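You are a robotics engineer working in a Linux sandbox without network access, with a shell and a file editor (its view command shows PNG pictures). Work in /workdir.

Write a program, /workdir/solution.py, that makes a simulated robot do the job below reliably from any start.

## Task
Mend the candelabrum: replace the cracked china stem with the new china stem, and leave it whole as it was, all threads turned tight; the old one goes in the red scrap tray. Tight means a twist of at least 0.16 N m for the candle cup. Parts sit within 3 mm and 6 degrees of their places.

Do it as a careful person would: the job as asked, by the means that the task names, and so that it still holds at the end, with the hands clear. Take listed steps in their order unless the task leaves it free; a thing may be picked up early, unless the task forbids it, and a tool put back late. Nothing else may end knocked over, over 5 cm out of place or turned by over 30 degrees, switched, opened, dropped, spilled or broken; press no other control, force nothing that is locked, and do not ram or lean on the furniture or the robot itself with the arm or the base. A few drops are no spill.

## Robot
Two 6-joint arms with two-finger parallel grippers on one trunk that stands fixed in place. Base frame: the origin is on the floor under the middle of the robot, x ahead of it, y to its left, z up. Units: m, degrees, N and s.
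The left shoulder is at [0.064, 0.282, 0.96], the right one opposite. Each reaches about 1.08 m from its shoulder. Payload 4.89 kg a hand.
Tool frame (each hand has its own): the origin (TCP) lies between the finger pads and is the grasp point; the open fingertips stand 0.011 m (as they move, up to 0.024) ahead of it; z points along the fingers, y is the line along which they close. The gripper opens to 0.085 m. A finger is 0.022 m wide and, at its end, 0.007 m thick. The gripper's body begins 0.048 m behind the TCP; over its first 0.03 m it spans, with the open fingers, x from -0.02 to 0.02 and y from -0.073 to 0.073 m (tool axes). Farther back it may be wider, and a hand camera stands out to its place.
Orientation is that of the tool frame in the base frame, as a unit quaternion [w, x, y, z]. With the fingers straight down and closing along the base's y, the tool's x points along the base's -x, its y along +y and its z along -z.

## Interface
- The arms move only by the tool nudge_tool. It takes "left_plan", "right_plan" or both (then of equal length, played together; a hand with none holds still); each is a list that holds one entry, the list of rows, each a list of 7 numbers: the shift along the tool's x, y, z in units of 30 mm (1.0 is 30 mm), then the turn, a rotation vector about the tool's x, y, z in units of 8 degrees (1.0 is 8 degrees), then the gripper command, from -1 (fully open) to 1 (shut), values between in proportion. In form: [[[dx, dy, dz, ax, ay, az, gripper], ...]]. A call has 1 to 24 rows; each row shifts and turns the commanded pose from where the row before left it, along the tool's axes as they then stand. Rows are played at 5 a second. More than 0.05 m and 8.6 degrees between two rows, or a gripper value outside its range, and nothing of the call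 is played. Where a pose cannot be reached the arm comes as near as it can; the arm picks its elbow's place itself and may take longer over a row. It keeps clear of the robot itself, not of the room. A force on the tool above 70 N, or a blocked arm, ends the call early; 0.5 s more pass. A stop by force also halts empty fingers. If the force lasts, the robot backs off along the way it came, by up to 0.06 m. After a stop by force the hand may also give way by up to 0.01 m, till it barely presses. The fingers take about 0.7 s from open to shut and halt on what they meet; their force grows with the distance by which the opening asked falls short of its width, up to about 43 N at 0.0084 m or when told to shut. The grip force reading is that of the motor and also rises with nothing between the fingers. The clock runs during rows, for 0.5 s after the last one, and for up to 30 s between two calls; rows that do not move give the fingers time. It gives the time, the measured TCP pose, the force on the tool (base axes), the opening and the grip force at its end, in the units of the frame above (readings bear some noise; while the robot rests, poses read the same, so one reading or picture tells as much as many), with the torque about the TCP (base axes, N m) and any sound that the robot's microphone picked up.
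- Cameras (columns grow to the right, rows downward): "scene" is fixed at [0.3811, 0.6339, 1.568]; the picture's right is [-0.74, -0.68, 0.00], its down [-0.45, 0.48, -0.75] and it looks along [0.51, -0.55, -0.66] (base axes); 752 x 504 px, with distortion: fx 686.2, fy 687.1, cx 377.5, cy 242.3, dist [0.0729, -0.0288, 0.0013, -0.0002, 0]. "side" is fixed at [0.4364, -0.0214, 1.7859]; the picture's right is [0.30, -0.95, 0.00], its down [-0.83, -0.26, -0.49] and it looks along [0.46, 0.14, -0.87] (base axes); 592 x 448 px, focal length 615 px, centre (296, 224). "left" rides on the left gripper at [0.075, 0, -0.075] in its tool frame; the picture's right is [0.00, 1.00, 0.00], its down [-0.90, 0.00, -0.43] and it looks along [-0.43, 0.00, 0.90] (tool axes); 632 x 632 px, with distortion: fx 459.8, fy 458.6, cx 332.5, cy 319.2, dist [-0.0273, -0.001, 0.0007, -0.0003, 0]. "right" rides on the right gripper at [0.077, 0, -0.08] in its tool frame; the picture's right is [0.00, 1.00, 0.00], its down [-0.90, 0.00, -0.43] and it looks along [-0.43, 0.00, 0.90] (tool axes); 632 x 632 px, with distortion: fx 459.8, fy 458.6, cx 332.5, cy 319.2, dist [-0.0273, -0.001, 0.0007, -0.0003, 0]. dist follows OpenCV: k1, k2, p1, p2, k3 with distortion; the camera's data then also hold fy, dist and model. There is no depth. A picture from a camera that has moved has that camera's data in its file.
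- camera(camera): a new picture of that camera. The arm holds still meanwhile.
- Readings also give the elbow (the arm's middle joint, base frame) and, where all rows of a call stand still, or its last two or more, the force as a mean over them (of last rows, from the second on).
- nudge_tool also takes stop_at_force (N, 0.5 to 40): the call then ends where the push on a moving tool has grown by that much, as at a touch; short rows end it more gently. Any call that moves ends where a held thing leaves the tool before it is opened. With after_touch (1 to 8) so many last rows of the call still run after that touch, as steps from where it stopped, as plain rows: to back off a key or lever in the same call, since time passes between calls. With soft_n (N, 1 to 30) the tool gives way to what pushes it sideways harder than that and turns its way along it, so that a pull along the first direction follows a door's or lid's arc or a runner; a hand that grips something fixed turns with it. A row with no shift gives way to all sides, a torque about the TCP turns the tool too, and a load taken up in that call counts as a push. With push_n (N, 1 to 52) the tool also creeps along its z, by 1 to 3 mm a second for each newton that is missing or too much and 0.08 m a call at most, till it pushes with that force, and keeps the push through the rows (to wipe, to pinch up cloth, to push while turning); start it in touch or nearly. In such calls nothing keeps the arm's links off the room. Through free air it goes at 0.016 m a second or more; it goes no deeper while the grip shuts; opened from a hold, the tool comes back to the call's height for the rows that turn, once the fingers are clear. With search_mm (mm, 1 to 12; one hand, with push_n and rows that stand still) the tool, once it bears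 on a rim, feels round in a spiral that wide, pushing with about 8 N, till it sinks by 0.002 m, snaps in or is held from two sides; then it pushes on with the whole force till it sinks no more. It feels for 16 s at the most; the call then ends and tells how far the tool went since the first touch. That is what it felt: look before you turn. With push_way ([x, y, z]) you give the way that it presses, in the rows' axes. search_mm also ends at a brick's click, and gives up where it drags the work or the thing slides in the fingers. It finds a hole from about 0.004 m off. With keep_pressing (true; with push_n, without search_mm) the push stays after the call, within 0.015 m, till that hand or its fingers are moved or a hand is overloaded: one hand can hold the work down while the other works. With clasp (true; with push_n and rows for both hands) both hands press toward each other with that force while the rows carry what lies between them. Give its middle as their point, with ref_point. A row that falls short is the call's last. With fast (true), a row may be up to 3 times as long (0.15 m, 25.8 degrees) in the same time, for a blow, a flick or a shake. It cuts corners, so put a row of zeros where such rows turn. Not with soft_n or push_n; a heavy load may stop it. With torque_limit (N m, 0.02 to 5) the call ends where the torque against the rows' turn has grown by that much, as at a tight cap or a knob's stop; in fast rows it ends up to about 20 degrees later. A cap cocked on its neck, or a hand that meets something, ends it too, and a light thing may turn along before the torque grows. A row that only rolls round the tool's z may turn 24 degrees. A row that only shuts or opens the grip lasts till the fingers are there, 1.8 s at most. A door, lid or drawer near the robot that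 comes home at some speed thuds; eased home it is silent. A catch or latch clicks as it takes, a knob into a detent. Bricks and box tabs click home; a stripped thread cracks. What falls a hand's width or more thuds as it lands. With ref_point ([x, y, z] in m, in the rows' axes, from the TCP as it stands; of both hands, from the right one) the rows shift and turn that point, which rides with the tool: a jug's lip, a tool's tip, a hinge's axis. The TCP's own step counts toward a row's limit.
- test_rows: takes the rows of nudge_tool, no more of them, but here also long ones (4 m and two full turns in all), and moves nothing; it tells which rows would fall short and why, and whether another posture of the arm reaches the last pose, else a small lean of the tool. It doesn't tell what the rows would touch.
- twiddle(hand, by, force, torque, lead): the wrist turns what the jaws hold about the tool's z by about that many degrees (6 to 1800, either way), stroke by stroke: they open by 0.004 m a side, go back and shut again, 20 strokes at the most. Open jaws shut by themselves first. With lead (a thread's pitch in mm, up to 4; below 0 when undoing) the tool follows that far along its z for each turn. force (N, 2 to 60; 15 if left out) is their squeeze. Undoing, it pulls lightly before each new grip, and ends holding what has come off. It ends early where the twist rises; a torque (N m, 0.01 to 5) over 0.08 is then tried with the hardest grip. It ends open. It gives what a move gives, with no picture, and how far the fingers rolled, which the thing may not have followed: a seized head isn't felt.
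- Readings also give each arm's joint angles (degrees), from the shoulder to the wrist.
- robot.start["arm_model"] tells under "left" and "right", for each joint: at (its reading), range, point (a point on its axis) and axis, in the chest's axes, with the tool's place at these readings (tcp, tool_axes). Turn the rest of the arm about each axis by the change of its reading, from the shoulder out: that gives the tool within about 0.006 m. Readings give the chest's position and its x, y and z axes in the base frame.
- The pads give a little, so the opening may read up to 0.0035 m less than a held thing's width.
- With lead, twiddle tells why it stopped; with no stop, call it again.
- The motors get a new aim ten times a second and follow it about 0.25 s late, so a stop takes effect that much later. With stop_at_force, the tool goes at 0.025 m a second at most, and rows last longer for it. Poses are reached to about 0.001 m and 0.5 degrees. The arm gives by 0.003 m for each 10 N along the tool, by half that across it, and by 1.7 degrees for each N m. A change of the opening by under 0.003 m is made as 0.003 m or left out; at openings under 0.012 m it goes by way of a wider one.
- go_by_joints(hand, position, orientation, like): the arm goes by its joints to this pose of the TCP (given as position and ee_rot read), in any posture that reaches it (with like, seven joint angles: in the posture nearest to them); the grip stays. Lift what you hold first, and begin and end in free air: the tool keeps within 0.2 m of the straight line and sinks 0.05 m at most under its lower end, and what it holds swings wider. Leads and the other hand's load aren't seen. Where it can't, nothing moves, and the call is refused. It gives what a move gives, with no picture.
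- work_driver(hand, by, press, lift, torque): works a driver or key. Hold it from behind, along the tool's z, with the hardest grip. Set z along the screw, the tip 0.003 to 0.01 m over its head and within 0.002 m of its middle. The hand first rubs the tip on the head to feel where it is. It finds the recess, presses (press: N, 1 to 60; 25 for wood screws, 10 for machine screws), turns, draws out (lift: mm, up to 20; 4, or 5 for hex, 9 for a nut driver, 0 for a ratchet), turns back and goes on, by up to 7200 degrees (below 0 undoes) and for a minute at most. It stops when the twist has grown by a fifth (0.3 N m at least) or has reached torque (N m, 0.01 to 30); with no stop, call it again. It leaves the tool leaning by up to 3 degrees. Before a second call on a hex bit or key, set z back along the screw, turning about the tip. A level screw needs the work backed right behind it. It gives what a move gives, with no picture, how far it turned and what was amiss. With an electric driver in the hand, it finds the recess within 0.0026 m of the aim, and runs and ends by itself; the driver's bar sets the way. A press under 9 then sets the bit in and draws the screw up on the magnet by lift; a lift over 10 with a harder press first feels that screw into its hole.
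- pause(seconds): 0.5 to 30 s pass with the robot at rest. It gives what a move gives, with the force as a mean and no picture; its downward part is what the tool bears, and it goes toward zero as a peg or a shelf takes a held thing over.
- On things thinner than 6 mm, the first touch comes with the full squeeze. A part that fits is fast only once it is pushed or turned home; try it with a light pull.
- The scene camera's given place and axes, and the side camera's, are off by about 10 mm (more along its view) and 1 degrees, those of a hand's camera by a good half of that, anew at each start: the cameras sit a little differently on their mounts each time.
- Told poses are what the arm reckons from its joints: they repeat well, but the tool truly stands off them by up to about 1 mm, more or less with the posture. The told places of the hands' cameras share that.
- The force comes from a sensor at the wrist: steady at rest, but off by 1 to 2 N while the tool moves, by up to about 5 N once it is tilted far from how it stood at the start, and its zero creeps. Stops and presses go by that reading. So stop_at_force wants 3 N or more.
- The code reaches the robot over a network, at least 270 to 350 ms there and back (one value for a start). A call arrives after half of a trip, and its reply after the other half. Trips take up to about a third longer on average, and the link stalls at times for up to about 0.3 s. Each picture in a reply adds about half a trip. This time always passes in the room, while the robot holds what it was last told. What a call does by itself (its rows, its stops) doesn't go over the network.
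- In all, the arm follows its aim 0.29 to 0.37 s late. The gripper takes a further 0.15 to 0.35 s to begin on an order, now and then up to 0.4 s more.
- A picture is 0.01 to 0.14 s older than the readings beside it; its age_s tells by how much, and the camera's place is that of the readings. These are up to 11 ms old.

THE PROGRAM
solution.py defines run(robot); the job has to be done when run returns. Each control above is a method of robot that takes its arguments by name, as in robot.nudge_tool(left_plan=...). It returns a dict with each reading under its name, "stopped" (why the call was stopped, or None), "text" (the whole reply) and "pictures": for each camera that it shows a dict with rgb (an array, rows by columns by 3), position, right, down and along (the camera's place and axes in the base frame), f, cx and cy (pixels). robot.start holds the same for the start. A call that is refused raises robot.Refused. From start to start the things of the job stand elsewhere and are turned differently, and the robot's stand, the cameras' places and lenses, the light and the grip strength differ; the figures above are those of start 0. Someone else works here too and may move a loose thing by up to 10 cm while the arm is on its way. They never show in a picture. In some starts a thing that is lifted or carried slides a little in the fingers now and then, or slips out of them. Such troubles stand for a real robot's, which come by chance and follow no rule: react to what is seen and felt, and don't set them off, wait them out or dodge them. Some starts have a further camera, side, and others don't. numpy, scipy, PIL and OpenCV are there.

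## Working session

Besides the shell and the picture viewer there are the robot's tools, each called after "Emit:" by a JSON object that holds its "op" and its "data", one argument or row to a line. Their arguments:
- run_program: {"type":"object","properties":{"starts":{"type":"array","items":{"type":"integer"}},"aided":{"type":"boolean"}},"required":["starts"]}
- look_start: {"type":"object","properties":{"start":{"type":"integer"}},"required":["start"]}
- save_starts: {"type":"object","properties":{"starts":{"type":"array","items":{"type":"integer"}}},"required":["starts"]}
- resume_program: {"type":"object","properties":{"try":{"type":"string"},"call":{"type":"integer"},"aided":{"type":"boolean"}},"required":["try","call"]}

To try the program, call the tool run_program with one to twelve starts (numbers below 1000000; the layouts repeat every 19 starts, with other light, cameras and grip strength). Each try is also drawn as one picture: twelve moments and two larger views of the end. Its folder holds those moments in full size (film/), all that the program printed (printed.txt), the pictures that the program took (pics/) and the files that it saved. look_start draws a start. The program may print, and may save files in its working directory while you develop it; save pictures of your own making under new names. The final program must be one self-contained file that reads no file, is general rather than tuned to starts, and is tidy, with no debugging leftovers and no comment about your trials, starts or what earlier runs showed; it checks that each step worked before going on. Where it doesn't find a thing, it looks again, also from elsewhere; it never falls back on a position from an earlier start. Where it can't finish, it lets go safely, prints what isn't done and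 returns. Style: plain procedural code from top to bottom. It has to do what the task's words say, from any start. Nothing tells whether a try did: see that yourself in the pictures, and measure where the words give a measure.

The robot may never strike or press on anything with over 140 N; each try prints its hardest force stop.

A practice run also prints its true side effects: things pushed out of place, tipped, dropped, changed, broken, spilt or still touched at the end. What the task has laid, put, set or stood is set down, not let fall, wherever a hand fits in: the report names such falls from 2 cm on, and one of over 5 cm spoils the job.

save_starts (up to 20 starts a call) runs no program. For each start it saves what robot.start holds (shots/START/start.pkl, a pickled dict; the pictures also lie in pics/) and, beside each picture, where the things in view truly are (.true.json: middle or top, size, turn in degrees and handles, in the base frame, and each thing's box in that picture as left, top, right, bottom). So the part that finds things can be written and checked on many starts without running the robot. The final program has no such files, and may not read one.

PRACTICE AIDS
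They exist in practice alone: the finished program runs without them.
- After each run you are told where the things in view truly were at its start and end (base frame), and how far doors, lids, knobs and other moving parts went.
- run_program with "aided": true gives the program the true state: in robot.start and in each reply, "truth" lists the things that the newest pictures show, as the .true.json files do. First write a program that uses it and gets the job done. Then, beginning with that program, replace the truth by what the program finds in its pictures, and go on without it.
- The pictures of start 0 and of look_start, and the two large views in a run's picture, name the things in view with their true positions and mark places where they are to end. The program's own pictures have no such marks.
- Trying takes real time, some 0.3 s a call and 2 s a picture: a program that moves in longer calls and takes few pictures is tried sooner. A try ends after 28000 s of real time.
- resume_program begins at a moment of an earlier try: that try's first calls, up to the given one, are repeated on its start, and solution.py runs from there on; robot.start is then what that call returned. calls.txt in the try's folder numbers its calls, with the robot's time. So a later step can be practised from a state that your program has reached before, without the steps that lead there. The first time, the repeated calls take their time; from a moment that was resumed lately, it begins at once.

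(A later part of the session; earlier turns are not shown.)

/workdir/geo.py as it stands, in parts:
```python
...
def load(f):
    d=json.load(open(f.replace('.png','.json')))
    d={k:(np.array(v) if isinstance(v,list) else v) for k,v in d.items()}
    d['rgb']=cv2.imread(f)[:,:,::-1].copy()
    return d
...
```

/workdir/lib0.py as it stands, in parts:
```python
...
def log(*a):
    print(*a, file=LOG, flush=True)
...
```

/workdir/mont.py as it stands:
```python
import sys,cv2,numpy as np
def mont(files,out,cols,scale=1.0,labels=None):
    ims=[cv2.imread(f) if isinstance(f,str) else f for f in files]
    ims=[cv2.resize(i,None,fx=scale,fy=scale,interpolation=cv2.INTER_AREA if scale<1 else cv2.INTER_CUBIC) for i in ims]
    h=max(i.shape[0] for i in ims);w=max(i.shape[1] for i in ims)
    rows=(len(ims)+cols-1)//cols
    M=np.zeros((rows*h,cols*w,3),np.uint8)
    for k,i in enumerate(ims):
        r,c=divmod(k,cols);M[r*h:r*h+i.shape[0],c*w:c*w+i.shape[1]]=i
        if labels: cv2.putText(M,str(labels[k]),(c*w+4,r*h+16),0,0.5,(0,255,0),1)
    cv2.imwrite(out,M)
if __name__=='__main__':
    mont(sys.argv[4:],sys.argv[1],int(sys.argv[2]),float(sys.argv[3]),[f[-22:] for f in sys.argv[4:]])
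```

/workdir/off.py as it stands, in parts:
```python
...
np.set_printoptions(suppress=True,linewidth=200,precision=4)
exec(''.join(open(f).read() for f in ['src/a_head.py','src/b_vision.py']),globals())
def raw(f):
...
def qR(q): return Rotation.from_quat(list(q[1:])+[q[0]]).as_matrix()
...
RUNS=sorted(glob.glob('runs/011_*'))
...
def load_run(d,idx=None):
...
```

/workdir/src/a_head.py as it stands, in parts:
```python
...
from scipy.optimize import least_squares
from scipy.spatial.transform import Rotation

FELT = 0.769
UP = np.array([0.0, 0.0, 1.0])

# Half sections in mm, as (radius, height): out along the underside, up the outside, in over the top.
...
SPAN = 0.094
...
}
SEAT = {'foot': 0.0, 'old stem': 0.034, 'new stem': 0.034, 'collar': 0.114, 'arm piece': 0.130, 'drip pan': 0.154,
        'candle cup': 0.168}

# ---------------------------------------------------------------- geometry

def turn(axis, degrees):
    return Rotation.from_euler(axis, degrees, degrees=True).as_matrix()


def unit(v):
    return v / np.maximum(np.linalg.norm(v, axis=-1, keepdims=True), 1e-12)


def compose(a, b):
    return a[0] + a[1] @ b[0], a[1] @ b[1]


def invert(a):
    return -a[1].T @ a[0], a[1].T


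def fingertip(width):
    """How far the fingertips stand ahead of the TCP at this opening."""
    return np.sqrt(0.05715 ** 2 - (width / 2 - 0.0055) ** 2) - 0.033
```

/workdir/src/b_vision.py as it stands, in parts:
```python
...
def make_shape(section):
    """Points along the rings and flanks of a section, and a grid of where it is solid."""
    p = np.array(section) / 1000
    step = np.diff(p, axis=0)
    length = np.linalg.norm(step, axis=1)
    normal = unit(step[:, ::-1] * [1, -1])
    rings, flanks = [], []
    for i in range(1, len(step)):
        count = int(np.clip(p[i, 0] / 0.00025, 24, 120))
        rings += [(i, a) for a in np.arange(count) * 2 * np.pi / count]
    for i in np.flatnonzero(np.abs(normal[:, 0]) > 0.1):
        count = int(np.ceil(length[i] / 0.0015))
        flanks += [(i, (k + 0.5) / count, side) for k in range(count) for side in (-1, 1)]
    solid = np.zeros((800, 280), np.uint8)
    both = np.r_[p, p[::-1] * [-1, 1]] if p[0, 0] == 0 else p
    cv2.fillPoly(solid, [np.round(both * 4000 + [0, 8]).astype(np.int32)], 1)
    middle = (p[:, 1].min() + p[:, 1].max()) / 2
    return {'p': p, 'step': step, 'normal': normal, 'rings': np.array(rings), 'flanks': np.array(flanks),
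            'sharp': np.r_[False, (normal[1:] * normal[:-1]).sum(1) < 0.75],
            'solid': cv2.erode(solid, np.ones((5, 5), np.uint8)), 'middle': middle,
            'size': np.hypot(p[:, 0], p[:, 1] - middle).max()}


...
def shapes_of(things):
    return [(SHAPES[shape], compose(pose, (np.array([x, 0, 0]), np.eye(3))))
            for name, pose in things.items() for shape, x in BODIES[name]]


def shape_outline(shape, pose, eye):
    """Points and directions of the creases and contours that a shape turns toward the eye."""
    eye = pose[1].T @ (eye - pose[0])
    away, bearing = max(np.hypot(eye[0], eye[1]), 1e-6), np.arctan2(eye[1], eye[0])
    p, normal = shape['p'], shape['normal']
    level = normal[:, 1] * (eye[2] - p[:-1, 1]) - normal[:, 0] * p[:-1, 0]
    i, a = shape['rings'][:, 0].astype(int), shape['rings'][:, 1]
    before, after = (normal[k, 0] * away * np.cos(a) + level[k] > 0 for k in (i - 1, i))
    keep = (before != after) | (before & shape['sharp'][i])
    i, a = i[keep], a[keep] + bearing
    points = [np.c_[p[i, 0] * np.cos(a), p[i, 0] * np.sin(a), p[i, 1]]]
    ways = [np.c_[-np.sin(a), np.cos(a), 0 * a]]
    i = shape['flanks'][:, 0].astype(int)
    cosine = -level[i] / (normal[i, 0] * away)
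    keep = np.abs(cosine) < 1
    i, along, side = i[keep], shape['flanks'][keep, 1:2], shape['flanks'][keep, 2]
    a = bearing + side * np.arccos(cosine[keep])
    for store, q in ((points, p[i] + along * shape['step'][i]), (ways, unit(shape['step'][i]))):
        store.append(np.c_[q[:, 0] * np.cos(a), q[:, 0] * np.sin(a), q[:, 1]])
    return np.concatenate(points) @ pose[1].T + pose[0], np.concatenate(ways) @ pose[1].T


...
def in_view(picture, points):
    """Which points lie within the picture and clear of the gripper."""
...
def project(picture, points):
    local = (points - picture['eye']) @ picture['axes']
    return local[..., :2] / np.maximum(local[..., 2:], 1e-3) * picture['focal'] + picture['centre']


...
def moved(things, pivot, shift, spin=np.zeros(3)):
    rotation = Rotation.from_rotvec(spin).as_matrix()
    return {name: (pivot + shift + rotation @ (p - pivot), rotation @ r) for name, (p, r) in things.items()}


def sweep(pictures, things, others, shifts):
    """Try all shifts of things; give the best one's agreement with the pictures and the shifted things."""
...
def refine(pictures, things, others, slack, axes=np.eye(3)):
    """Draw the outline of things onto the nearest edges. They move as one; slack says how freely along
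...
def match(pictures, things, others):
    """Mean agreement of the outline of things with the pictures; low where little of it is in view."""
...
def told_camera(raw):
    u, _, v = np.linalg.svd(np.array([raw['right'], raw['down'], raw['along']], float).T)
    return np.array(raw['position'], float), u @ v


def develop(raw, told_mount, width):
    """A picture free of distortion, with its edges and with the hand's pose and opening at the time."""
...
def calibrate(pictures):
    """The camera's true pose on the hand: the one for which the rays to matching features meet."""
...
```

View /workdir/v/a.png

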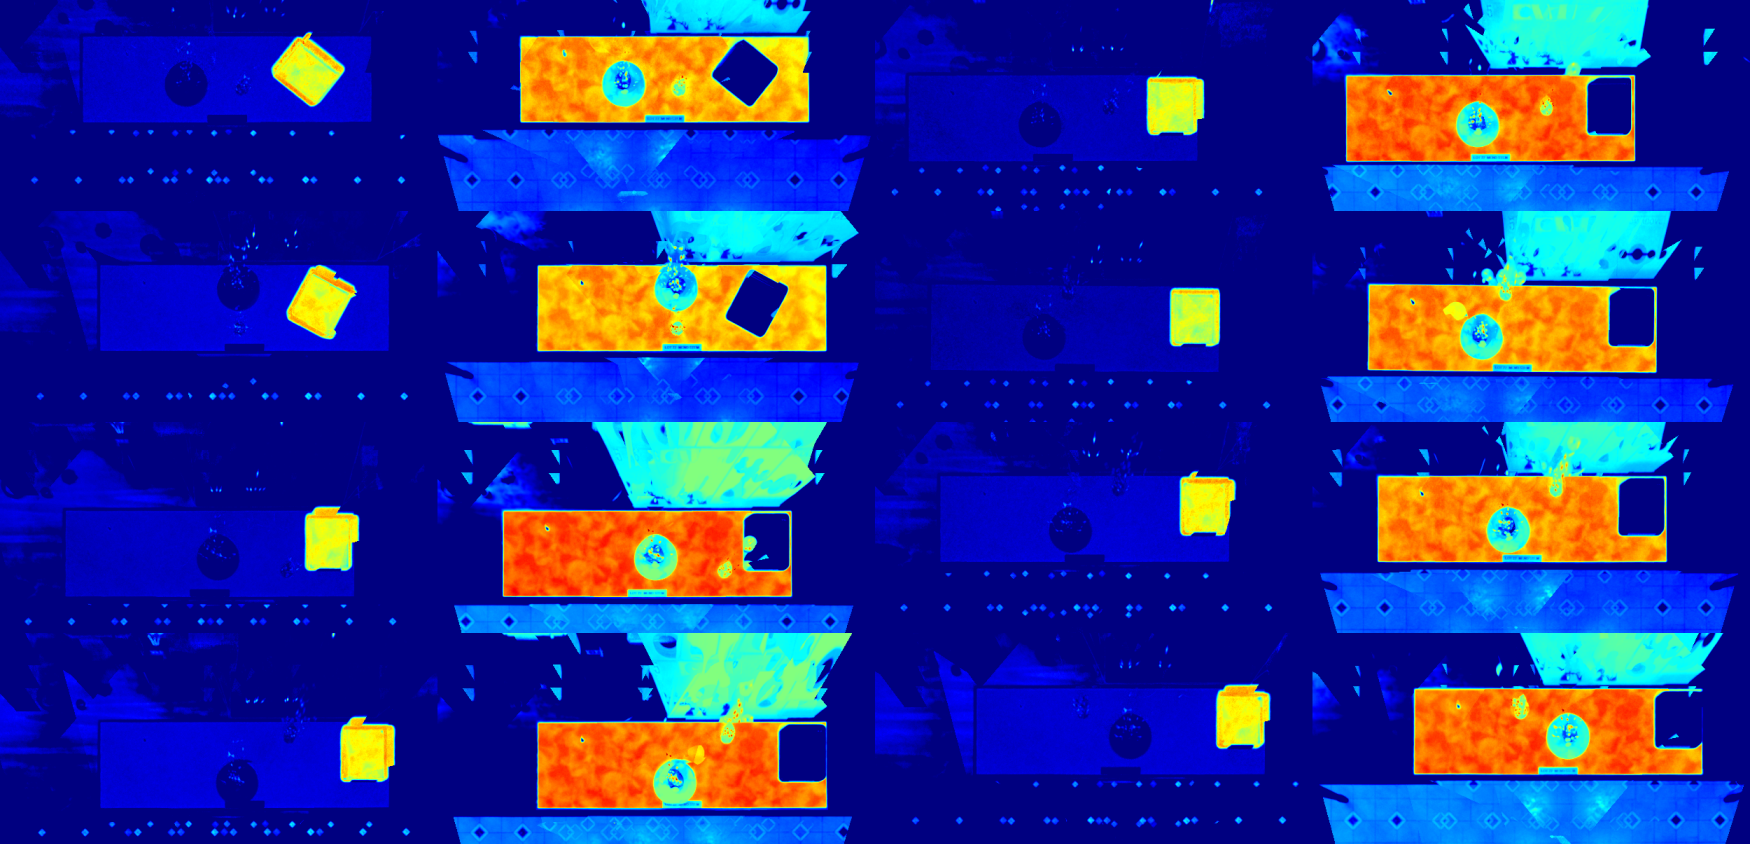

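```bash
cd /workdir && python3 - <<'E'
s=open('src/a_head.py').read()
a=s.index("SEAT = {"); b=s.index("# ---------------------------------------------------------------- geometry")
s=s[:a]+"""# Height of each part's base over the foot's when it is in its place, and of the rod's tip.
SEAT = {'foot': 0.0, 'old stem': 0.034, 'new stem': 0.034, 'collar': 0.114, 'arm piece': 0.130, 'drip pan': 0.154,
        'candle cup': 0.168}
ROD_TIP = 0.180
# Each part's width where it is gripped, the TCP's height over its base, and the hand's pitch.
# The stems are taken aslant, so that the rod passes by the palm.
GRIP = {'old stem': (0.029, 0.074, 40), 'new stem': (0.029, 0.074, 40), 'collar': (0.036, 0.0245, 0),
        'arm piece': (0.029, 0.025, 0), 'drip pan': (0.052, 0.0222, 0), 'candle cup': (0.031, 0.0355, 0)}
# The tilts at which a fallen part may come to rest, and where along the board each part waits.
TILTS = {'old stem': (99, 77), 'new stem': (99, 77), 'collar': (90, 180), 'arm piece': (82, -82), 'drip pan': (180,),
         'candle cup': (87, 180)}
WAITING = {'old stem': (-0.03, -0.15), 'new stem': (-0.03, -0.15), 'collar': (0.01, 0.225), 'arm piece': (0.0, 0.365),
           'drip pan': (-0.065, 0.275), 'candle cup': (0.0, 0.285)}
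THREAD_PITCH = 0.00125
TIGHT = 0.25
GOOD_MATCH = 0.55
MAP_X, MAP_Y = np.meshgrid(np.arange(0.5, 1.12, 0.002), np.arange(-0.5, 0.85, 0.002), indexing='ij')

state = {}


class Slipped(Exception):
    \"\"\"The part has left the fingers.\"\"\"


class Stuck(Exception):
    \"\"\"The job cannot be carried on.\"\"\"


"""+s[b:]
s=s.replace('''def fingertip(width):''','''def shifted(pose, by):
    return pose[0] + by, pose[1]


def backed(pose, distance):
    return shifted(pose, -distance * pose[1][:, 2])


def attitude(yaw, pitch=0):
    """The hand with its fingers down, swung forward by pitch and turned by yaw."""
    return turn('z', yaw) @ turn('y', -pitch) @ np.diag([-1.0, 1.0, -1.0])


def heading(rotation):
    return np.degrees(np.arctan2(-rotation[0, 1], rotation[1, 1]))


def angle(a, b):
    return np.degrees(np.arccos(np.clip(a @ b, -1, 1)))


def square(reach, step, axes=np.eye(3)[:2]):
    """A grid of shifts in the plane of two axes, the shortest first."""
    line = np.arange(-round(reach / step), round(reach / step) + 1) * step
    grid = np.stack(np.meshgrid(line, line), -1).reshape(-1, 2)
    return grid[np.argsort(np.hypot(*grid.T), kind='stable')] @ axes


def fingertip(width):''')
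open('src/a_head.py','w').write(s)
s=open('src/b_vision.py').read()
s=s.replace("""    middle = (p[:, 1].min() + p[:, 1].max()) / 2
""","""    middle = (p[:, 1].min() + p[:, 1].max()) / 2
    dense = np.concatenate([np.linspace(a, b, int(d / 0.01) + 1, endpoint=False) for a, b, d in zip(p, p[1:], length)])
    skin = [(r * np.cos(a), r * np.sin(a), z) for r, z in dense
            for a in np.linspace(0, 2 * np.pi, 4 * int(r / 0.006) + 4, endpoint=False)]
""").replace("""'size': np.hypot(p[:, 0], p[:, 1] - middle).max()}""","""'size': np.hypot(p[:, 0], p[:, 1] - middle).max(), 'skin': np.array(skin)}""")
s=s.replace('''def shape_outline(''','''def skin_of(things):
    """Points on the surfaces of things, the arm piece's two arms included."""
    points = [shape['skin'] @ pose[1].T + pose[0] for shape, pose in shapes_of(things)]
    if 'arm piece' in things:
        arms = np.array([(x, 0, z) for x in np.linspace(-SPAN, SPAN, 20) for z in (0.005, 0.03)])
        points.append(arms @ things['arm piece'][1].T + things['arm piece'][0])
    return np.concatenate(points + [np.zeros((1, 3))])


def shape_outline(''')
open('src/b_vision.py','w').write(s)
E
cat > src/c_arm.py <<'E'
# ---------------------------------------------------------------- room for the arm

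def arm_links(pose):
    """Elbow, forearm end and the two wrist joints of the left arm at this hand pose; None if out of reach."""
    wrist = pose[0] - 0.242 * pose[1][:, 2]
    out = wrist - SHOULDER
    bearing = np.arctan2(out[1], out[0]) + np.arcsin(0.134 / max(np.hypot(out[0], out[1]), 0.2))
    side = np.array([-np.sin(bearing), np.cos(bearing), 0])
    inner = wrist - 0.1 * unit(np.cross(pose[1][:, 2], side))
    end = inner + 0.127 * side
    span = np.linalg.norm(end - SHOULDER)
    if not 0.25 < span < 0.813 or abs(heading(pose[1]) - np.degrees(bearing)) > 168:
        return None
    along = (span ** 2 + 0.425 ** 2 - 0.392 ** 2) / (2 * span)
    way = unit(end - SHOULDER)
    return SHOULDER + along * way + np.sqrt(0.425 ** 2 - along ** 2) * np.cross(way, side), end, inner, wrist


def finger_corners(pose, width):
    local = [(x, y * (width / 2 + 0.005), fingertip(width)) for x in (-0.011, 0.011) for y in (-1, 1)]
    return np.array(local) @ pose[1].T + pose[0]


def room(pose, width, obstacles):
    """The gap that arm and hand keep from the obstacles, the table and what stands behind the board."""
    links = arm_links(pose)
    if links is None:
        return -1.0
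    half, tip = width / 2, fingertip(width)
    fingers = [(0, y * (half + out), tip - back, radius) for y in (-1, 1)
               for out, back, radius in ((0.003, 0.009, 0.011), (0.004, 0.025, 0.012), (0.012, 0.045, 0.018))]
    body = [(0, y, -0.065, 0.024) for y in (-0.045, -0.02, 0.02, 0.045)] + [(0.078, 0, -0.085, 0.028)]
    balls = [(*(pose[0] + pose[1] @ ball[:3]), ball[3]) for ball in fingers + body]
    chain = (*links, backed(pose, 0.11)[0])
    for a, b, radius in zip(chain, chain[1:], (0.056, 0.056, 0.052, 0.045)):
        balls += [(*point, radius) for point in np.linspace(a, b, int(np.linalg.norm(b - a) / 0.025) + 2)]
    centres, radii = np.array(balls)[:, :3], np.array(balls)[:, 3]
    board = state['board']
    over_table = (centres[:, 0] + radii > board[0, 0] - 0.06) & (np.arange(len(balls)) >= len(fingers))
    behind = board[1, 0] + 0.02 + 0.4 * (centres[:, 2] - FELT) - centres[:, 0] - radii
    return min((obstacles.query(centres)[0] - radii).min(), (centres[:, 2] - radii - FELT)[over_table].min(initial=1),
               behind[centres[:, 2] - radii < FELT + 0.3].min(initial=1))


def roomiest(choices, measure, enough=0.012):
    """The first choice that leaves room enough, else the one that leaves most; None if all would touch."""
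    best, most = None, 0.0
    for choice in choices:
        gap = measure(choice)
        if gap >= enough:
            return choice
        if gap > most:
            best, most = choice, gap
    return best


def yaws_toward(point):
    """Headings of the hand, those first that point from the shoulder to this place."""
    straight = np.degrees(np.arctan2(point[1] - SHOULDER[1], point[0] - SHOULDER[0]))
    return straight + np.array(sorted(range(-180, 180, 10), key=abs))


# ---------------------------------------------------------------- motion

def hand(side='left'):
    w, x, y, z = state['reply'][side + '_ee_rot']
    return np.array(state['reply'][side + '_position']), Rotation.from_quat([x, y, z, w]).as_matrix()


def row(shift=(0, 0, 0), degrees=(0, 0, 0)):
    return [*(np.array(shift) / 0.03).tolist(), *(np.array(degrees) / 8).tolist(), 1 - 2 * state['opening'] / 0.085]


def rows_between(a, b, step):
    """Rows along a straight line; the heading changes without winding the wrist past its stop."""
    yaw, swing = heading(a[1]), heading(b[1]) - heading(a[1])
    lean = turn('z', -yaw) @ a[1]
    bend = Rotation.from_matrix(lean.T @ turn('z', -yaw - swing) @ b[1]).as_rotvec()
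    count = int(max(np.linalg.norm(b[0] - a[0]) / step, (abs(swing) + np.degrees(np.linalg.norm(bend))) / 8)) + 1
    poses = [(a[0] + s * (b[0] - a[0]), turn('z', yaw + s * swing) @ lean @ Rotation.from_rotvec(s * bend).as_matrix())
             for s in np.linspace(0, 1, count + 1)]
    steps = [compose(invert(p), q) for p, q in zip(poses, poses[1:])]
    return [row(shift, np.degrees(Rotation.from_matrix(rotation).as_rotvec())) for shift, rotation in steps]


def play(rows, side='left', **options):
    """Play rows; tells whether they were stopped."""
    for i in range(0, len(rows), 24):
        reply = state['reply'] = state['robot'].nudge_tool(**{side + '_plan': [rows[i:i + 24]]}, **options)
        if state['held'] and reply['left_width'] < 0.008:
            raise Slipped
        if reply['stopped']:
            return True
    return False


def move(*poses, step=0.04, **options):
    path = (hand(), *poses)
    rows = [r for a, b in zip(path, path[1:]) for r in rows_between(a, b, step)]
    return play(rows + [row()] * 2, **options)


def settle(pose, step=0.02):
    """Move, and take out what is left of the error."""
    for _ in range(3):
        move(pose, step=step)
        shift, rotation = compose(invert(pose), hand())
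        if np.linalg.norm(shift) < 0.0004 and Rotation.from_matrix(rotation).magnitude() < np.radians(0.3):
            return


def set_fingers(opening):
    state['opening'] = float(min(opening, 0.085))
    play([row()])


def roll(degrees, each=22.5, **options):
    count = int(np.ceil(abs(degrees) / each))
    return play([row(degrees=(0, 0, degrees / count))] * count, **options)


def held_at(pose):
    return {state['held']: compose(pose, state['in hand'])} if state['held'] else {}


def aloft(pose):
    """The pose, raised till fingers and part pass over everything on the board, as far as the arm reaches."""
    lowest = min(finger_corners(pose, state['opening'])[:, 2].min(),
                 skin_of(held_at(pose))[:-1, 2].min(initial=pose[0][2] - 0.015))
    rise = max(skin_of(state['things'])[:, 2].max(), FELT + ROD_TIP) + 0.014 - lowest
    while rise > 0 and arm_links(shifted(pose, rise * UP)) is None:
        rise -= 0.003
    return shifted(pose, max(rise, 0) * UP)


def travel(goal):
    """Up, across and down."""
    if move(aloft(hand()), aloft(goal), goal, step=0.025 if state['held'] else 0.04):
        move(shifted(hand(), 0.02 * UP))
        return False
    return True


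def lower(goal):
    """Feel down to where the held part should come to rest; gives how far above that it stopped."""
    if not move(shifted(goal, 0.006 * UP), step=0.005, stop_at_force=6):
        move(shifted(goal, -0.005 * UP), step=0.001, stop_at_force=4)
    return hand()[0][2] - goal[0][2]


E
cat > src/d_find.py <<'E'
# ---------------------------------------------------------------- finding things

def look():
    raw = state['robot'].camera(camera='left')['pictures']['left']
    return mounted(develop(raw, state['told mount'], state['reply']['left_width']))


def mounted(picture):
    picture['eye'], picture['axes'] = compose(picture['tool'], state['mount'])
    return picture


def look_from(target, distance, yaw, pitch):
    """A picture with target a little above its middle, clear of the fingers; from nearer if need be."""
    rotation = attitude(yaw, pitch)
    place, axes = state['mount']
    for away in np.arange(distance, 0.15, -0.02):
        pose = target - away * rotation @ unit(axes @ [0, -0.12, 1]) - rotation @ place, rotation
        if arm_links(pose) is not None:
            travel(aloft(pose))
            return [look()]
    return []


def top_view(picture, height):
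    """Blueness, redness and brightness of a level plane on the map's grid; NaN where it is not seen."""
    points = np.dstack([MAP_X, MAP_Y, np.full(MAP_X.shape, height)])
    rgb = cv2.remap(cv2.GaussianBlur(picture['rgb'], (0, 0), 1), project(picture, points).astype(np.float32), None,
                    cv2.INTER_LINEAR)
    r, g, b = np.where(in_view(picture, points), np.log(rgb.transpose(2, 0, 1) + 10.0), np.nan)
    return b - r, r - 2 * g + b, g


def largest(mask):
    _, labels, stats, _ = cv2.connectedComponentsWithStats(mask.astype(np.uint8))
    return labels == 1 + stats[1:, cv2.CC_STAT_AREA].argmax() if len(stats) > 1 else mask


def map_points(mask, height):
    return np.c_[MAP_X[mask], MAP_Y[mask], np.full(mask.sum(), height)]


def on_board(points, margin):
    low, high = state['board']
    return ((points[..., :2] > low + margin) & (points[..., :2] < high - margin)).all(-1)


def map_board(pictures):
    """Find the board's corners, and for each spot on it the share of the views in which it is covered."""
    blue, red, bright = np.stack([top_view(p, FELT + 0.004) for p in pictures], 1)
    bluest = np.nan_to_num(blue, nan=-9).max(0)
    felt = largest(bluest > 0.08)
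    if felt.sum() < 15000:
        return False
    shade = np.median(bluest[felt])
    corners = np.percentile(map_points(largest(bluest > 0.5 * shade), 0)[:, :2], [0.1, 99.9], axis=0)
    bare = (blue > 0.3 * shade) & (bright < np.nanmedian(bright[:, felt]) + 0.5)
    seen = np.isfinite(blue).sum(0)
    state['board'] = corners
    state['covered'] = (1 - bare.sum(0) / np.maximum(seen, 1)) * on_board(np.dstack([MAP_X, MAP_Y]), 0.004) * (seen > 0)
    state['red'] = (red > 0.45).any(0)
    return True


def find_tray(pictures):
    """The tray's outline: what shows red both at the height of its floor and at that of its rim."""
    red = np.zeros(MAP_X.shape, bool)
    for picture in pictures:
        red |= (top_view(picture, FELT + 0.003)[1] > 0.45) & (top_view(picture, FELT + 0.024)[1] > 0.45)
    red &= on_board(np.dstack([MAP_X, MAP_Y]), -0.1)
    red = largest(cv2.morphologyEx(red.astype(np.uint8), cv2.MORPH_OPEN, np.ones((3, 3), np.uint8)) > 0)
    if red.sum() < 1500:
        return False
    box = cv2.minAreaRect((1000 * map_points(red, 0)[:, :2]).astype(np.float32))
    if not (110 < min(box[1]) < 145 and 135 < max(box[1]) < 175):
        return False
    state['tray'] = cv2.boxPoints(box)
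    return True


def depth_in_tray(point):
    return cv2.pointPolygonTest(state['tray'], (1000 * float(point[0]), 1000 * float(point[1])), True) / 1000


def apart_from(*names):
    return {name: pose for name, pose in state['things'].items() if name not in names}


def on_rod(name, height=None):
    return state['things']['foot'][0] + (SEAT[name] if height is None else height) * UP


def refit(names, pictures, reach):
    """Look for these things, as one, near where they were last seen; tells whether they are there."""
    things = {name: state['things'][name] for name in names}
    others = {**apart_from(*names), **held_at(pictures[0]['tool'])}
    rotation = things[names[0]][1]
    spin = 3 * ('arm piece' in names)
    if names[0] in state['stack']:
        slack = (3, 3, 0.2, 0, 0, spin)
    elif rotation[2, 2] > 0.99 and names != ['arm piece']:
        slack = (3, 3, 0.3, 0, 0, 0)
    else:
        slack = (3, 3, 1, 3, 3, 3)
    if reach > 0.02:
        tiles = [moved(things, np.zeros(3), shift) for shift in square(reach, 0.03)]
        things = max((sweep(pictures, t, others, square(0.016, 0.002)) for t in tiles), key=lambda t: t[0])[1]
    things = sweep(pictures, things, others, square(min(reach, 0.012), 0.001))[1]
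    score, things = refine(pictures, things, others, slack)
    if score >= GOOD_MATCH:
        state['things'].update(things)
    return score >= GOOD_MATCH


def is_there(name, pictures, reach=0.012):
    """Look for a part near where it was last seen, on the rod or off it."""
    if name not in state['things']:
        return False
    if name not in state['stack']:
        return refit([name], pictures, reach)
    return refit(state['stack'], pictures, reach) and refit([name], pictures, 0.001)


def lying(name, spot, tilt, yaw):
    """The pose of a part that rests, so tilted and turned, with its middle over this spot."""
    rotation = turn('z', yaw) @ turn('x', tilt)
    skin = skin_of({name: (np.zeros(3), rotation)})[:-1]
    middle = (skin.min(0) + skin.max(0)) / 2
    return spot - np.array([middle[0], middle[1], skin[:, 2].min()]), rotation


def find_loose(name, pictures):
    """Search for a part wherever the felt is covered by something unknown, and on the rod."""
    state['things'].pop(name, None)
    others = dict(state['things'])
    spots = map_points(cv2.erode((state['covered'] > 0.55).astype(np.uint8), np.ones((3, 3), np.uint8)) > 0, FELT)
    spots = spots[cKDTree(skin_of(others)[:, :2]).query(spots[:, :2])[0] > 0.008]
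    spots = np.unique(np.round(spots[:, :2] / 0.02), axis=0) * 0.02
    spots = [np.array([x, y, FELT + 0.004 * (depth_in_tray((x, y)) > 0)]) for x, y in spots]
    best = 0, None
    if SEAT[name] > SEAT[state['stack'][-1]]:
        guess = {name: (on_rod(name), turn('z', state['arms yaw']))}
        guess = sweep(pictures, guess, others, np.arange(0, ROD_TIP - SEAT[name], 0.001)[:, None] * UP)[1]
        best = refine(pictures, guess, others, (0.5, 0.5, 1, 2, 2, 3))
    for tilts in ((0,), TILTS[name]):
        if best[0] > 0.7:
            break
        poses = [lying(name, np.zeros(3), tilt, yaw) for tilt in tilts
                 for yaw in (range(0, 360, 12) if tilt % 180 else range(0, 180, 4) if name == 'arm piece' else [0])]
        rough = []
        for spot in spots:
            nearest = sorted(pictures, key=lambda p: (not in_view(p, spot), np.linalg.norm(p['eye'] - spot)))[:2]
            rough += [sweep(nearest, {name: shifted(pose, spot)}, {}, square(0.012, 0.002)) for pose in poses]
        for _, guess in sorted(rough, key=lambda t: -t[0])[:8]:
            guess = sweep(pictures, guess, others, square(0.004, 0.001))[1]
            guess = refine(pictures, guess, others, (3, 3, 2, 5, 5, 5))[1]
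            best = max(best, refine(pictures, guess, others, (3, 3, 2, 5, 5, 5)), key=lambda t: t[0])
    if best[0] < GOOD_MATCH:
        return False
    position, rotation = best[1][name]
    if rotation[2, 2] > 0.995 and name != 'arm piece':
        rotation = np.eye(3)
    state['things'][name] = position, rotation
    if np.hypot(*(position - on_rod(name))[:2]) < 0.004:
        state['stack'].append(name)
    return True


def rough_foot():
    """The middle of the largest round patch that is neither felt nor tray."""
    disc = cv2.getStructuringElement(cv2.MORPH_ELLIPSE, (59, 59)).astype(np.float32)
    fill = cv2.filter2D((state['covered'] * ~state['red']).astype(np.float32), -1, disc)
    return map_points(fill == fill.max(), FELT)[0]


def find_candelabrum(pictures):
    """Find the foot with what is on its rod, and which way the arms point."""
    things, foot = state['things'], rough_foot()
    round_parts = [name for name in state['stack'] if name != 'arm piece']
    old = things.get('foot', (foot,))[0]
    for name in state['stack']:
        things[name] = shifted(things.get(name, (foot + SEAT[name] * UP, np.eye(3))), foot - old)
    if not refit(round_parts, pictures, 0.03):
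        return False
    if 'arm piece' not in state['stack']:
        return True
    yaws = heading(things['arm piece'][1]) + np.arange(-90, 90, 2)
    tries = [sweep(pictures, {'arm piece': (on_rod('arm piece'), turn('z', yaw))}, {}, np.zeros((1, 3))) for yaw in yaws]
    things.update(max(tries, key=lambda t: t[0])[1])
    return refit(['arm piece'], pictures, 0.002)


def first_survey():
    """See the board, then the candelabrum from all round, and learn from that how the camera sits."""
    for height, pitch in ((1.17, 10), (1.2, 25)):
        pictures = []
        for y in (0.5, 0.2, -0.08):
            move((np.array([0.62, y, height]), attitude(0, pitch)))
            pictures.append(look())
        if map_board(pictures):
            break
    else:
        raise Stuck('the felt board was not found')
    middle = rough_foot() + 0.1 * UP
    around = []
    for distance, yaw, pitch in ((0.33, 45, 10), (0.3, 0, 35), (0.3, 0, 3), (0.33, -60, 5)):
        pose = middle - attitude(yaw, pitch) @ (state['mount'][0] + distance * state['mount'][1][:, 2]), attitude(yaw, pitch)
        move(pose)
        around.append(look())
    state['mount'], count = calibrate(pictures + around)
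    if count < 100:
        raise Stuck('the pictures show too little to tell how the camera sits')
    pictures = [mounted(p) for p in pictures + around]
    if map_board(pictures) and find_candelabrum(around):
        # What is left of the camera's offset shows as the candelabrum seeming to stand elsewhere in each view.
        stack = {name: state['things'][name] for name in state['stack']}
        seen = [refine([p], stack, {}, (3, 3, 3, 0, 0, 0))[1]['foot'][0] - FELT * UP for p in around]
        terms = [np.c_[-p['tool'][1], np.eye(3)[:, :2]] for p in around]
        offset = np.linalg.lstsq(np.concatenate(terms), np.concatenate(seen), rcond=None)[0][:3]
        state['mount'] = shifted(state['mount'], offset)
    return [mounted(p) for p in pictures]


def survey_pictures(attempt):
    """Views of the whole board, from other places at each attempt."""
    middle = state['board'].mean(0)
    pictures = []
    for k, along in enumerate((0.32, 0.16, 0.0, -0.16, -0.32)):
        yaw = 25 * (-1) ** (k + attempt) - 20 * (along < 0)
        pictures += look_from(np.array([middle[0], middle[1] + along, FELT]), 0.4, yaw, 8 + 9 * (attempt % 3))
    return pictures


def take_stock(wanted, pictures=None):
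    """Find everything anew; the wanted part, the candelabrum and the tray have to turn up."""
    missing = 'felt board'
    for attempt in range(3):
        if attempt or not pictures:
            set_fingers(0.085)
            pictures = survey_pictures(attempt)
        if not map_board(pictures):
            continue
        if wanted in state['stack'] and wanted in state['things']:
            state['stack'].remove(wanted)
            del state['things'][wanted]
        if not find_tray(pictures) or not find_candelabrum(pictures):
            missing = 'tray or the candelabrum'
            continue
        lost = [name for name in state['things'] if name not in state['stack'] and not is_there(name, pictures)]
        for name in lost:
            del state['things'][name]
        for name in sorted({wanted, *lost} - set(state['things'])):
            find_loose(name, pictures)
        if wanted in state['things']:
            return
        missing = wanted
    raise Stuck(f'the {missing} was not found')


def see_held(picture):
    """Find how the part lies between the pads, where it may have slid or swung; tells whether it was seen."""
    tcp, axes = picture['tool']
    guess = held_at(picture['tool'])
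    slack = (2, 0.5, 2, 1, 3, 1)
    best = refine([picture], guess, {}, slack, axes)
    swung = [moved(guess, tcp, np.zeros(3), np.radians(a) * axes[:, 1]) for a in range(-60, 61, 5)]
    rough = [sweep([picture], s, {}, square(0.024, 0.0015, axes.T[[0, 2]])) for s in swung]
    for _, other in sorted(rough, key=lambda t: -t[0])[:4]:
        score, other = refine([picture], refine([picture], other, {}, slack, axes)[1], {}, slack, axes)
        if score > best[0] + 0.04:
            best = score, other
    if best[0] < 0.45:
        return False
    state['in hand'] = compose(invert(picture['tool']), best[1][state['held']])
    return True


E
cat > src/e_job.py <<'E'
# ---------------------------------------------------------------- handling parts

def obstacles_for(*own):
    return cKDTree(skin_of(apart_from(*own)))


def grip_on(name, yaw, pitch):
    """The hand's pose for gripping a part where it rests, with the fingertips kept off the felt."""
    width, height, _ = GRIP[name]
    position, rotation = state['things'][name]
    if rotation[2, 2] > 0.9:
        rotation = Rotation.from_rotvec(np.cross(UP, rotation[:, 2])).as_matrix() @ attitude(yaw, pitch)
    else:
        axis = rotation[:, 2]
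        side = unit(np.cross(UP, axis)) * (-1 if yaw == 0 else 1)
        rotation = np.c_[np.cross(side, axis), side, axis] @ attitude(0, pitch if yaw == 0 else -pitch)
    pose = position + height * state['things'][name][1][:, 2], rotation
    return backed(pose, max(FELT + 0.0015 - finger_corners(pose, width)[:, 2].min(), 0) / -rotation[2, 2])


def approach_to(name):
    return 0.13 if name in state['stack'] and GRIP[name][2] else 0.065


def choose_grip(name):
    """Heading and pitch of a grip on a part for which there is room."""
    position, rotation = state['things'][name]
    pitch = GRIP[name][2]
    if rotation[2, 2] < -0.5:
        raise Stuck(f'the {name} lies upside down')
    if rotation[2, 2] < 0.9:
        choices = [(flip, p) for p in (45, 55, 65) for flip in (0, 180)]
    elif name == 'arm piece' or name in state['stack'] and 'arm piece' in state['stack']:
        yaw = (heading(state['things']['arm piece'][1]) + 90) % 180 - 90
        choices = [(yaw, 0), (yaw - 180 * np.sign(yaw), 0)]
    elif pitch:
        choices = [(yaw, p) for p in (pitch, pitch - 8) for yaw in yaws_toward(position)]
    else:
        choices = [(yaw, 0) for yaw in sorted(range(-90, 91, 15), key=abs)]
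    obstacles = obstacles_for(*state['stack']) if name in state['stack'] else obstacles_for(name)

    def gap(choice):
        pose = grip_on(name, *choice)
        return min(room(backed(pose, back), GRIP[name][0] + 0.02, obstacles) for back in (0, approach_to(name)))

    choice = roomiest(choices, gap)
    if choice is None:
        raise Stuck(f'there is no room to grip the {name}')
    return choice


def hold(name):
    """Note that the shut fingers hold this part, and how; tells whether they do."""
    if abs(state['reply']['left_width'] - GRIP[name][0]) > 0.008:
        return False
    picture = look()
    position, rotation = state['things'].pop(name)
    tcp, axes = picture['tool']
    middle = position + GRIP[name][1] * rotation[:, 2]
    guess = {name: (position + axes[:, 1] * (axes[:, 1] @ (tcp - middle)), rotation)}
    guess = sweep([picture], guess, {}, square(0.002, 0.0005))[1]
    found = refine([picture], guess, {}, (2, 2, 0.5, 1, 1, 1))[1]
    state['held'], state['in hand'] = name, compose(invert(picture['tool']), found[name])
    state['as gripped'] = state['in hand']
    if name in state['stack']:
        state['stack'].remove(name)
    return True


def let_go(back):
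    """Open the fingers on a part that rests, and draw them off it."""
    name = state['held']
    state['things'].update(held_at(hand()))
    state['held'] = None
    set_fingers(GRIP[name][0] + 0.02)
    move(backed(hand(), back), step=0.02)


def take(name):
    """Grip a part and lift it clear; tells whether that worked."""
    back, threaded = approach_to(name), name in state['stack']
    for _ in range(4):
        choice, before = choose_grip(name), state['things'][name]
        state['opening'] = GRIP[name][0] + 0.02
        if not travel(backed(grip_on(name, *choice), back)) or not is_there(name, [look()]):
            return False
        after = state['things'][name]
        if np.linalg.norm(after[0] - before[0]) < 0.003 and abs(heading(before[1].T @ after[1])) < 4:
            break
    if name == 'arm piece' and threaded:
        state['arms yaw'] = heading(after[1])
    pose = grip_on(name, *choose_grip(name))
    settle(backed(pose, back - 0.02))
    if not move(pose, step=0.005, stop_at_force=8):
        settle(pose)
        set_fingers(0)
        if hold(name):
            if not threaded:
                move(shifted(hand(), 0.03 * UP), step=0.01)
            elif move(aloft(hand()), step=0.005, stop_at_force=10):
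                lower(pose)
                let_go(back)
                state['stack'].append(name)
                return False
            see_held(look())
            return True
    set_fingers(GRIP[name][0] + 0.02)
    move(backed(hand(), back), step=0.02)
    return False


def hand_for(base, yaw):
    """The hand's pose, with this heading, at which the held part stands upright on base."""
    position, rotation = state['in hand']
    level = turn('z', yaw - heading(rotation.T)) @ rotation.T
    return base - level @ position, level


def choose_place(bases, yaws, obstacles, back):
    """The first of these places and headings that leaves room for the held part and the opening hand."""
    def gap(choice):
        pose = hand_for(*choice)
        gaps = [room(backed(pose, b), GRIP[state['held']][0] + 0.02, obstacles) for b in (0, back)]
        return min(*gaps, obstacles.query(skin_of(held_at(pose))[:-1])[0].min())

    return roomiest(((base, yaw) for base in bases for yaw in yaws), gap)


def stand(base, yaw):
    """Stand the held part upright on base and let go; tells whether it came down there."""
    name = state['held']
    for _ in range(3):
        if not travel(shifted(hand_for(base, yaw), 0.035 * UP)):
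            return False
        see_held(look())
        move(shifted(hand_for(base, yaw), 0.02 * UP), step=0.01)
        lower(hand_for(base, yaw))
        see_held(look())
        position, rotation = held_at(hand())[name]
        if angle(rotation[:, 2], UP) < 5 and position[2] < base[2] + 0.004:
            let_go(0.065)
            state['things'][name] = position * [1, 1, 0] + base[2] * UP, turn('z', heading(rotation))
            return True
        move(shifted(hand(), 0.03 * UP), step=0.01)
    return False


def put_aside():
    """Stand the held part on a free spot of the felt."""
    name = state['held']
    bases = np.r_[state['board'].mean(0) + WAITING[name], FELT] + square(0.4, 0.015)
    bases = bases[on_board(bases, 0.045)]
    clutter = map_points(state['covered'] > 0.8, FELT + 0.012)
    obstacles = cKDTree(np.r_[skin_of(state['things']), clutter])
    bases = bases[obstacles.query(bases + 0.012 * UP)[0] > 0.035]
    aslant = angle(state['in hand'][1][:, 2], -UP) > 20
    for _ in range(3):
        yaws = yaws_toward(bases[0])[:7:3] if aslant else (0, -45, 45, -90, 90)
        choice = choose_place(bases, yaws, obstacles, 0.065)
        if choice is None:
            break
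        if stand(*choice):
            return
        bases = bases[np.linalg.norm(bases - choice[0], axis=1) > 0.05]
    raise Stuck(f'the {name} could not be set down')


def put_in_tray():
    """Stand the held part in the tray, after a look at where the tray is now."""
    middle = np.r_[state['tray'].mean(0) / 1000, FELT + 0.004]
    yaw = yaws_toward(middle)[0]
    view = hand_for(middle + turn('z', yaw) @ [-0.21, 0.12, 0.19], yaw)
    travel(aloft(view))
    picture = look()
    see_held(picture)
    if find_tray([picture]):
        middle = np.r_[state['tray'].mean(0) / 1000, FELT + 0.004]
        choice = choose_place(middle + square(0.01, 0.01), yaws_toward(middle)[:15], obstacles_for(), 0.065)
        if choice is not None and stand(*choice):
            return
    put_aside()
    take_stock('old stem')


def in_tray(name):
    """Look whether a part is in the tray."""
    if name not in state['things'] or name in state['stack'] or depth_in_tray(state['things'][name][0]) < 0:
        return False
    middle = np.r_[state['tray'].mean(0) / 1000, FELT]
    set_fingers(0.085)
    pictures = look_from(middle, 0.4, yaws_toward(middle)[0], 20)
    if not (pictures and find_tray(pictures) and is_there(name, pictures)):
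        take_stock(name)
    return min(map(depth_in_tray, skin_of({name: state['things'][name]})[:-1:5])) > 0


def has_slid(name):
    """Whether the part lies too far askew in the fingers to go on the rod."""
    (position, rotation), (first, _) = state['in hand'], state['as gripped']
    askew = abs(angle(rotation[:, 2], -UP) - GRIP[name][2])
    if name == 'candle cup':
        return askew > 2 or np.hypot(position[0], position[1]) > 0.0015 or abs(position[2] - GRIP[name][1]) > 0.005
    return askew > 10 or np.linalg.norm(position - first) > 0.008 + np.radians(askew) * GRIP[name][1]


def rod_heading(name):
    """The hand's heading for putting the held part on the rod; None if there is no room."""
    if name == 'arm piece':
        yaw = (state['arms yaw'] + heading(state['in hand'][1].T) + 180) % 360 - 180
        yaws = yaw, yaw - 180 * np.sign(yaw)
    elif name == 'drip pan':
        yaws = [(state['arms yaw'] + 90) % 180 - 90]
    else:
        yaws = yaws_toward(on_rod(name))[:15] if GRIP[name][2] else [135 if name == 'candle cup' else 0]
    choice = choose_place([on_rod(name)], yaws, obstacles_for(*state['stack']), 0.06)
    return None if choice is None else choice[1]


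def put_on_rod():
    """Thread the held part on the rod and lower it to its seat; the cup stays held on the rod's tip."""
    name = state['held']
    for aside in ((0, 0), (0, 0), (1.5, 0), (-1.5, 0), (0, 1.5), (0, -1.5)):
        yaw = rod_heading(name)
        if has_slid(name) or yaw is None:
            return False
        travel(aloft(hand_for(on_rod(name, ROD_TIP + 0.015), yaw)))
        picture, before = look(), on_rod(name)
        if not see_held(picture) or not (refit(state['stack'], [picture], 0.006) or refit(state['stack'], [picture], 0.1)):
            return False
        if np.linalg.norm(on_rod(name) - before) > 0.005:
            continue
        if has_slid(name):
            return False
        yaw, aside = rod_heading(name), np.r_[aside, 0] / 1000
        settle(hand_for(on_rod(name, ROD_TIP + 0.004) + aside, yaw))
        move(hand_for(on_rod(name, ROD_TIP - 0.009) + aside, yaw), step=0.001, stop_at_force=4)
        sunk = on_rod(name, ROD_TIP)[2] - held_at(hand())[name][0][2]
        if name == 'candle cup' and 0.0025 < sunk < 0.008:
            return True
        if name != 'candle cup' and sunk > 0.007 and lower(hand_for(on_rod(name), yaw)) < 0.003:
            state['stack'].append(name)
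            let_go(approach_to(name))
            state['things'][name] = on_rod(name), turn('z', heading(state['things'][name][1]))
            return True
        move(aloft(hand()), step=0.005)
    return False


# ---------------------------------------------------------------- the cup's thread

def over_cup(height, yaw):
    return on_rod('candle cup', height + GRIP['candle cup'][1]), attitude(yaw)


def twist():
    play([row()] * 2)
    return state['reply']['left_torque'][2]


def unscrew_cup():
    """Turn the cup off the rod stroke by stroke; ends with it lifted clear, or tells that it is not."""
    name = 'candle cup'
    height = state['things'][name][0][2] - FELT
    state['opening'] = 0.05
    travel(aloft(over_cup(height, 0)))
    if not is_there(name, [look()]):
        return False
    settle(aloft(over_cup(height, 0)))
    if move(over_cup(height, 0), step=0.005, stop_at_force=8):
        move(aloft(hand()))
        return False
    roll(135)
    for stroke in range(16):
        settle(over_cup(height, -135))
        set_fingers(0)
        if abs(state['reply']['left_width'] - GRIP[name][0]) > 0.005:
            break
        play([row((0, 0, -0.001))] + [row(degrees=(0, 0, -22.5))] * 12)
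        height = min(height + 0.75 * THREAD_PITCH, ROD_TIP - 0.004)
        if height > ROD_TIP - 0.0045:
            play([row()] * 3)
            weight = state['reply']['left_mean force'][2]
            play([row((0, 0, -0.001))] * 2 + [row()] * 3)
            if weight - state['reply']['left_mean force'][2] < 2.5:
                state['things'][name] = backed(hand(), -GRIP[name][1])[0], np.eye(3)
                hold(name)
                move(aloft(hand()), step=0.004, stop_at_force=6)
                see_held(look())
                return True
            play([row((0, 0, 0.001))] * 2)
        set_fingers(0.045)
        roll(270)
    set_fingers(0.05)
    move(aloft(hand()))
    return False


def screw_cup():
    """Turn the cup, held on the rod's tip, down its thread and tight; tells whether it is."""
    name = 'candle cup'
    height = held_at(hand())[name][0][2] - FELT
    play([row((0, 0, 0.001))])
    stopped = roll(270, torque_limit=0.12)
    state['stack'].append(name)
    state['things'][name], state['held'] = (on_rod(name, height), np.eye(3)), None
    for stroke in range(14):
        if stopped:
            break
        set_fingers(0.045)
        roll(-270)
        height = max(height - 0.75 * THREAD_PITCH, SEAT[name])
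        settle(over_cup(height, 135))
        set_fingers(0)
        play([row((0, 0, 0.001))])
        stopped = roll(270, 22.5 if height > SEAT[name] + 0.0015 else 11.25, torque_limit=0.12)
    set_fingers(0.045)
    roll(heading(hand()[1]) - 60)
    picture = look()
    guess = sweep([picture], {name: (on_rod(name), np.eye(3))}, {}, np.arange(0, 0.01, 0.0003)[:, None] * UP)[1]
    state['things'].update(refine([picture], guess, {}, (0.3, 0.3, 2, 0, 0, 0))[1])
    twists = [0]
    if state['things'][name][0][2] < on_rod(name)[2] + 0.002:
        settle(over_cup(SEAT[name], 60))
        set_fingers(0)
        rest = twist()
        while len(twists) < 50 and min(twists[-2:]) < TIGHT and min(twists[-8:]) < 0.8 * TIGHT:
            play([row(degrees=(0, 0, 3))])
            twists.append(twist())
    set_fingers(0.06)
    move(aloft(hand()), step=0.01)
    return min(twists[-2:]) >= 0.8 * TIGHT


# ---------------------------------------------------------------- the job

def try_to(step, name):
    """Repeat a step with a part till it has worked, finding the part anew after each failure."""
    for _ in range(7):
        try:
            if name not in state['things']:
                take_stock(name)
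            if step(name):
                return
        except Slipped:
            print(f'The {name} slipped out of the fingers.')
            state['held'] = None
            set_fingers(0.085)
            move(backed(hand(), 0.05 if hand()[0][2] < FELT + ROD_TIP else 0), step=0.02)
    raise Stuck(f'the {name} could not be handled')


def fetch(name):
    """Get a part into the hand, or else find it anew."""
    screwed = name == 'candle cup' and name in state['stack']
    if unscrew_cup() if screwed else take(name):
        return True
    take_stock(name)
    return False


def set_aside(name):
    if name in state['stack']:
        if not fetch(name):
            return False
        put_aside()
        if not is_there(name, [look()]):
            take_stock(name)
    return name not in state['stack']


def scrap(name):
    if fetch(name):
        put_in_tray()
    return in_tray(name)


def refit_part(name):
    if name in state['stack'] and name != 'candle cup' and state['things'][name][0][2] < on_rod(name)[2] + 0.002:
        return True
    if not fetch(name):
        return False
    if not put_on_rod():
        put_aside()
        if not is_there(name, [look()]):
            take_stock(name)
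        return False
    if name == 'candle cup':
        return screw_cup()
    if is_there(name, [look()]):
        return True
    take_stock(name)
    return False


def hands_clear():
    """Set down whatever is held, open the fingers and leave the board."""
    try:
        if state['held']:
            put_aside()
    except (Stuck, Slipped):
        lower(shifted(hand(), (FELT - hand()[0][2]) * UP))
    state['held'] = None
    set_fingers(0.085)
    travel((np.array([0.5, 0.35, 1.12]), attitude(0)))


def run(robot):
    state.clear()
    state.update(robot=robot, reply=robot.start, opening=0.085, held=None, things={}, stack=['foot', 'old stem', *UPPER_PARTS])
    state['told mount'] = state['mount'] = compose(invert(hand()), told_camera(robot.start['pictures']['left']))
    steps = [(set_aside, name, f'the {name} is not taken off') for name in reversed(UPPER_PARTS)]
    steps.append((scrap, 'old stem', 'the cracked stem is not in the tray'))
    steps += [(refit_part, name, f'the {name} is not fitted') for name in ('new stem', *UPPER_PARTS)]
    try:
        play(rows_between(hand('right'), (np.array([0.4, -0.42, 1.2]), attitude(0)), 0.04), side='right')
        take_stock('new stem', first_survey())
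        state['arms yaw'] = heading(state['things']['arm piece'][1])
        while steps:
            try_to(*steps[0][:2])
            steps.pop(0)
        print('The candelabrum is mended and the cracked stem is in the tray.')
    except (Stuck, robot.Refused) as reason:
        print(f'Stopped: {reason}. Not done: ' + '; '.join(step[2] for step in steps) + '.')
    hands_clear()
E
python3 - <<'E'
s=open('/workdir/src/a_head.py').read()
s=s.replace("from scipy.spatial.transform","from scipy.spatial import cKDTree\nfrom scipy.spatial.transform").replace("UP = np.array([0.0, 0.0, 1.0])","UP = np.array([0.0, 0.0, 1.0])\nSHOULDER = np.array([0.06, 0.42, 0.96])").replace("ROD_TIP = 0.180","ROD_TIP = 0.180\nUPPER_PARTS = ('collar', 'arm piece', 'drip pan', 'candle cup')")
open('/workdir/src/a_head.py','w').write(s)
s=open('/workdir/off.py').read()
s=s.replace("['src/a_head.py','src/b_vision.py']","sorted(glob.glob('src/[a-e]_*.py'))")
open('/workdir/off.py','w').write(s)
E
cd /workdir; cat > t7.py <<'E'
from off import *
for d in RUNS:
    P=load_run(d,range(7))[:7]; K=P[6]['truth']; t=time.time()
    state.clear(); state.update(held=None,things={},stack=['foot','old stem',*UPPER_PARTS],mount=None)
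    take_stock('new stem',P[:6]); T=[x for p in P for n,x in p['T'].items() if 'tray' in n][-1]; B=[x for p in P for n,x in p['T'].items() if 'board' in n][-1]
    print(d,round(time.time()-t,1),{n:((state['things'][n][0]-K[n][0])*1e3).round(1).tolist() for n in ('foot','new stem')},round((heading(state['things']['arm piece'][1])-heading(K['arm piece'][1])+90)%180-90,1),
      (state['tray'].mean(0)-np.array(T['top'][:2])*1e3).round(1),cv2.minAreaRect(state['tray'])[1],((state['board'].mean(0)-B['centre'][:2])*1e3).round(),np.diff(state['board'],axis=0),[round(match(P[:6],{n:state['things'][n]},apart_from(n)),2) for n in state['things']])
import pickle
for s in range(0,19,4):
    d=pickle.load(open(f'shots/{s}/start.pkl','rb')); print(arm_links((np.array(d['left_position']),qR(d['left_ee_rot'])))[0],d['left_elbow'])
E
python3 t7.py
```

```text
Traceback (most recent call last):
  File "/workdir/t7.py", line 7, in <module>
    (state['tray'].mean(0)-np.array(T['top'][:2])*1e3).round(1),cv2.minAreaRect(state['tray'])[1],((state['board'].mean(0)-B['centre'][:2])*1e3).round(),np.diff(state['board'],axis=0),[round(match(P[:6],{n:state['things'][n]},apart_from(n)),2) for n in state['things']])
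                                    ~^^^^^^^
KeyError: 'top'
```

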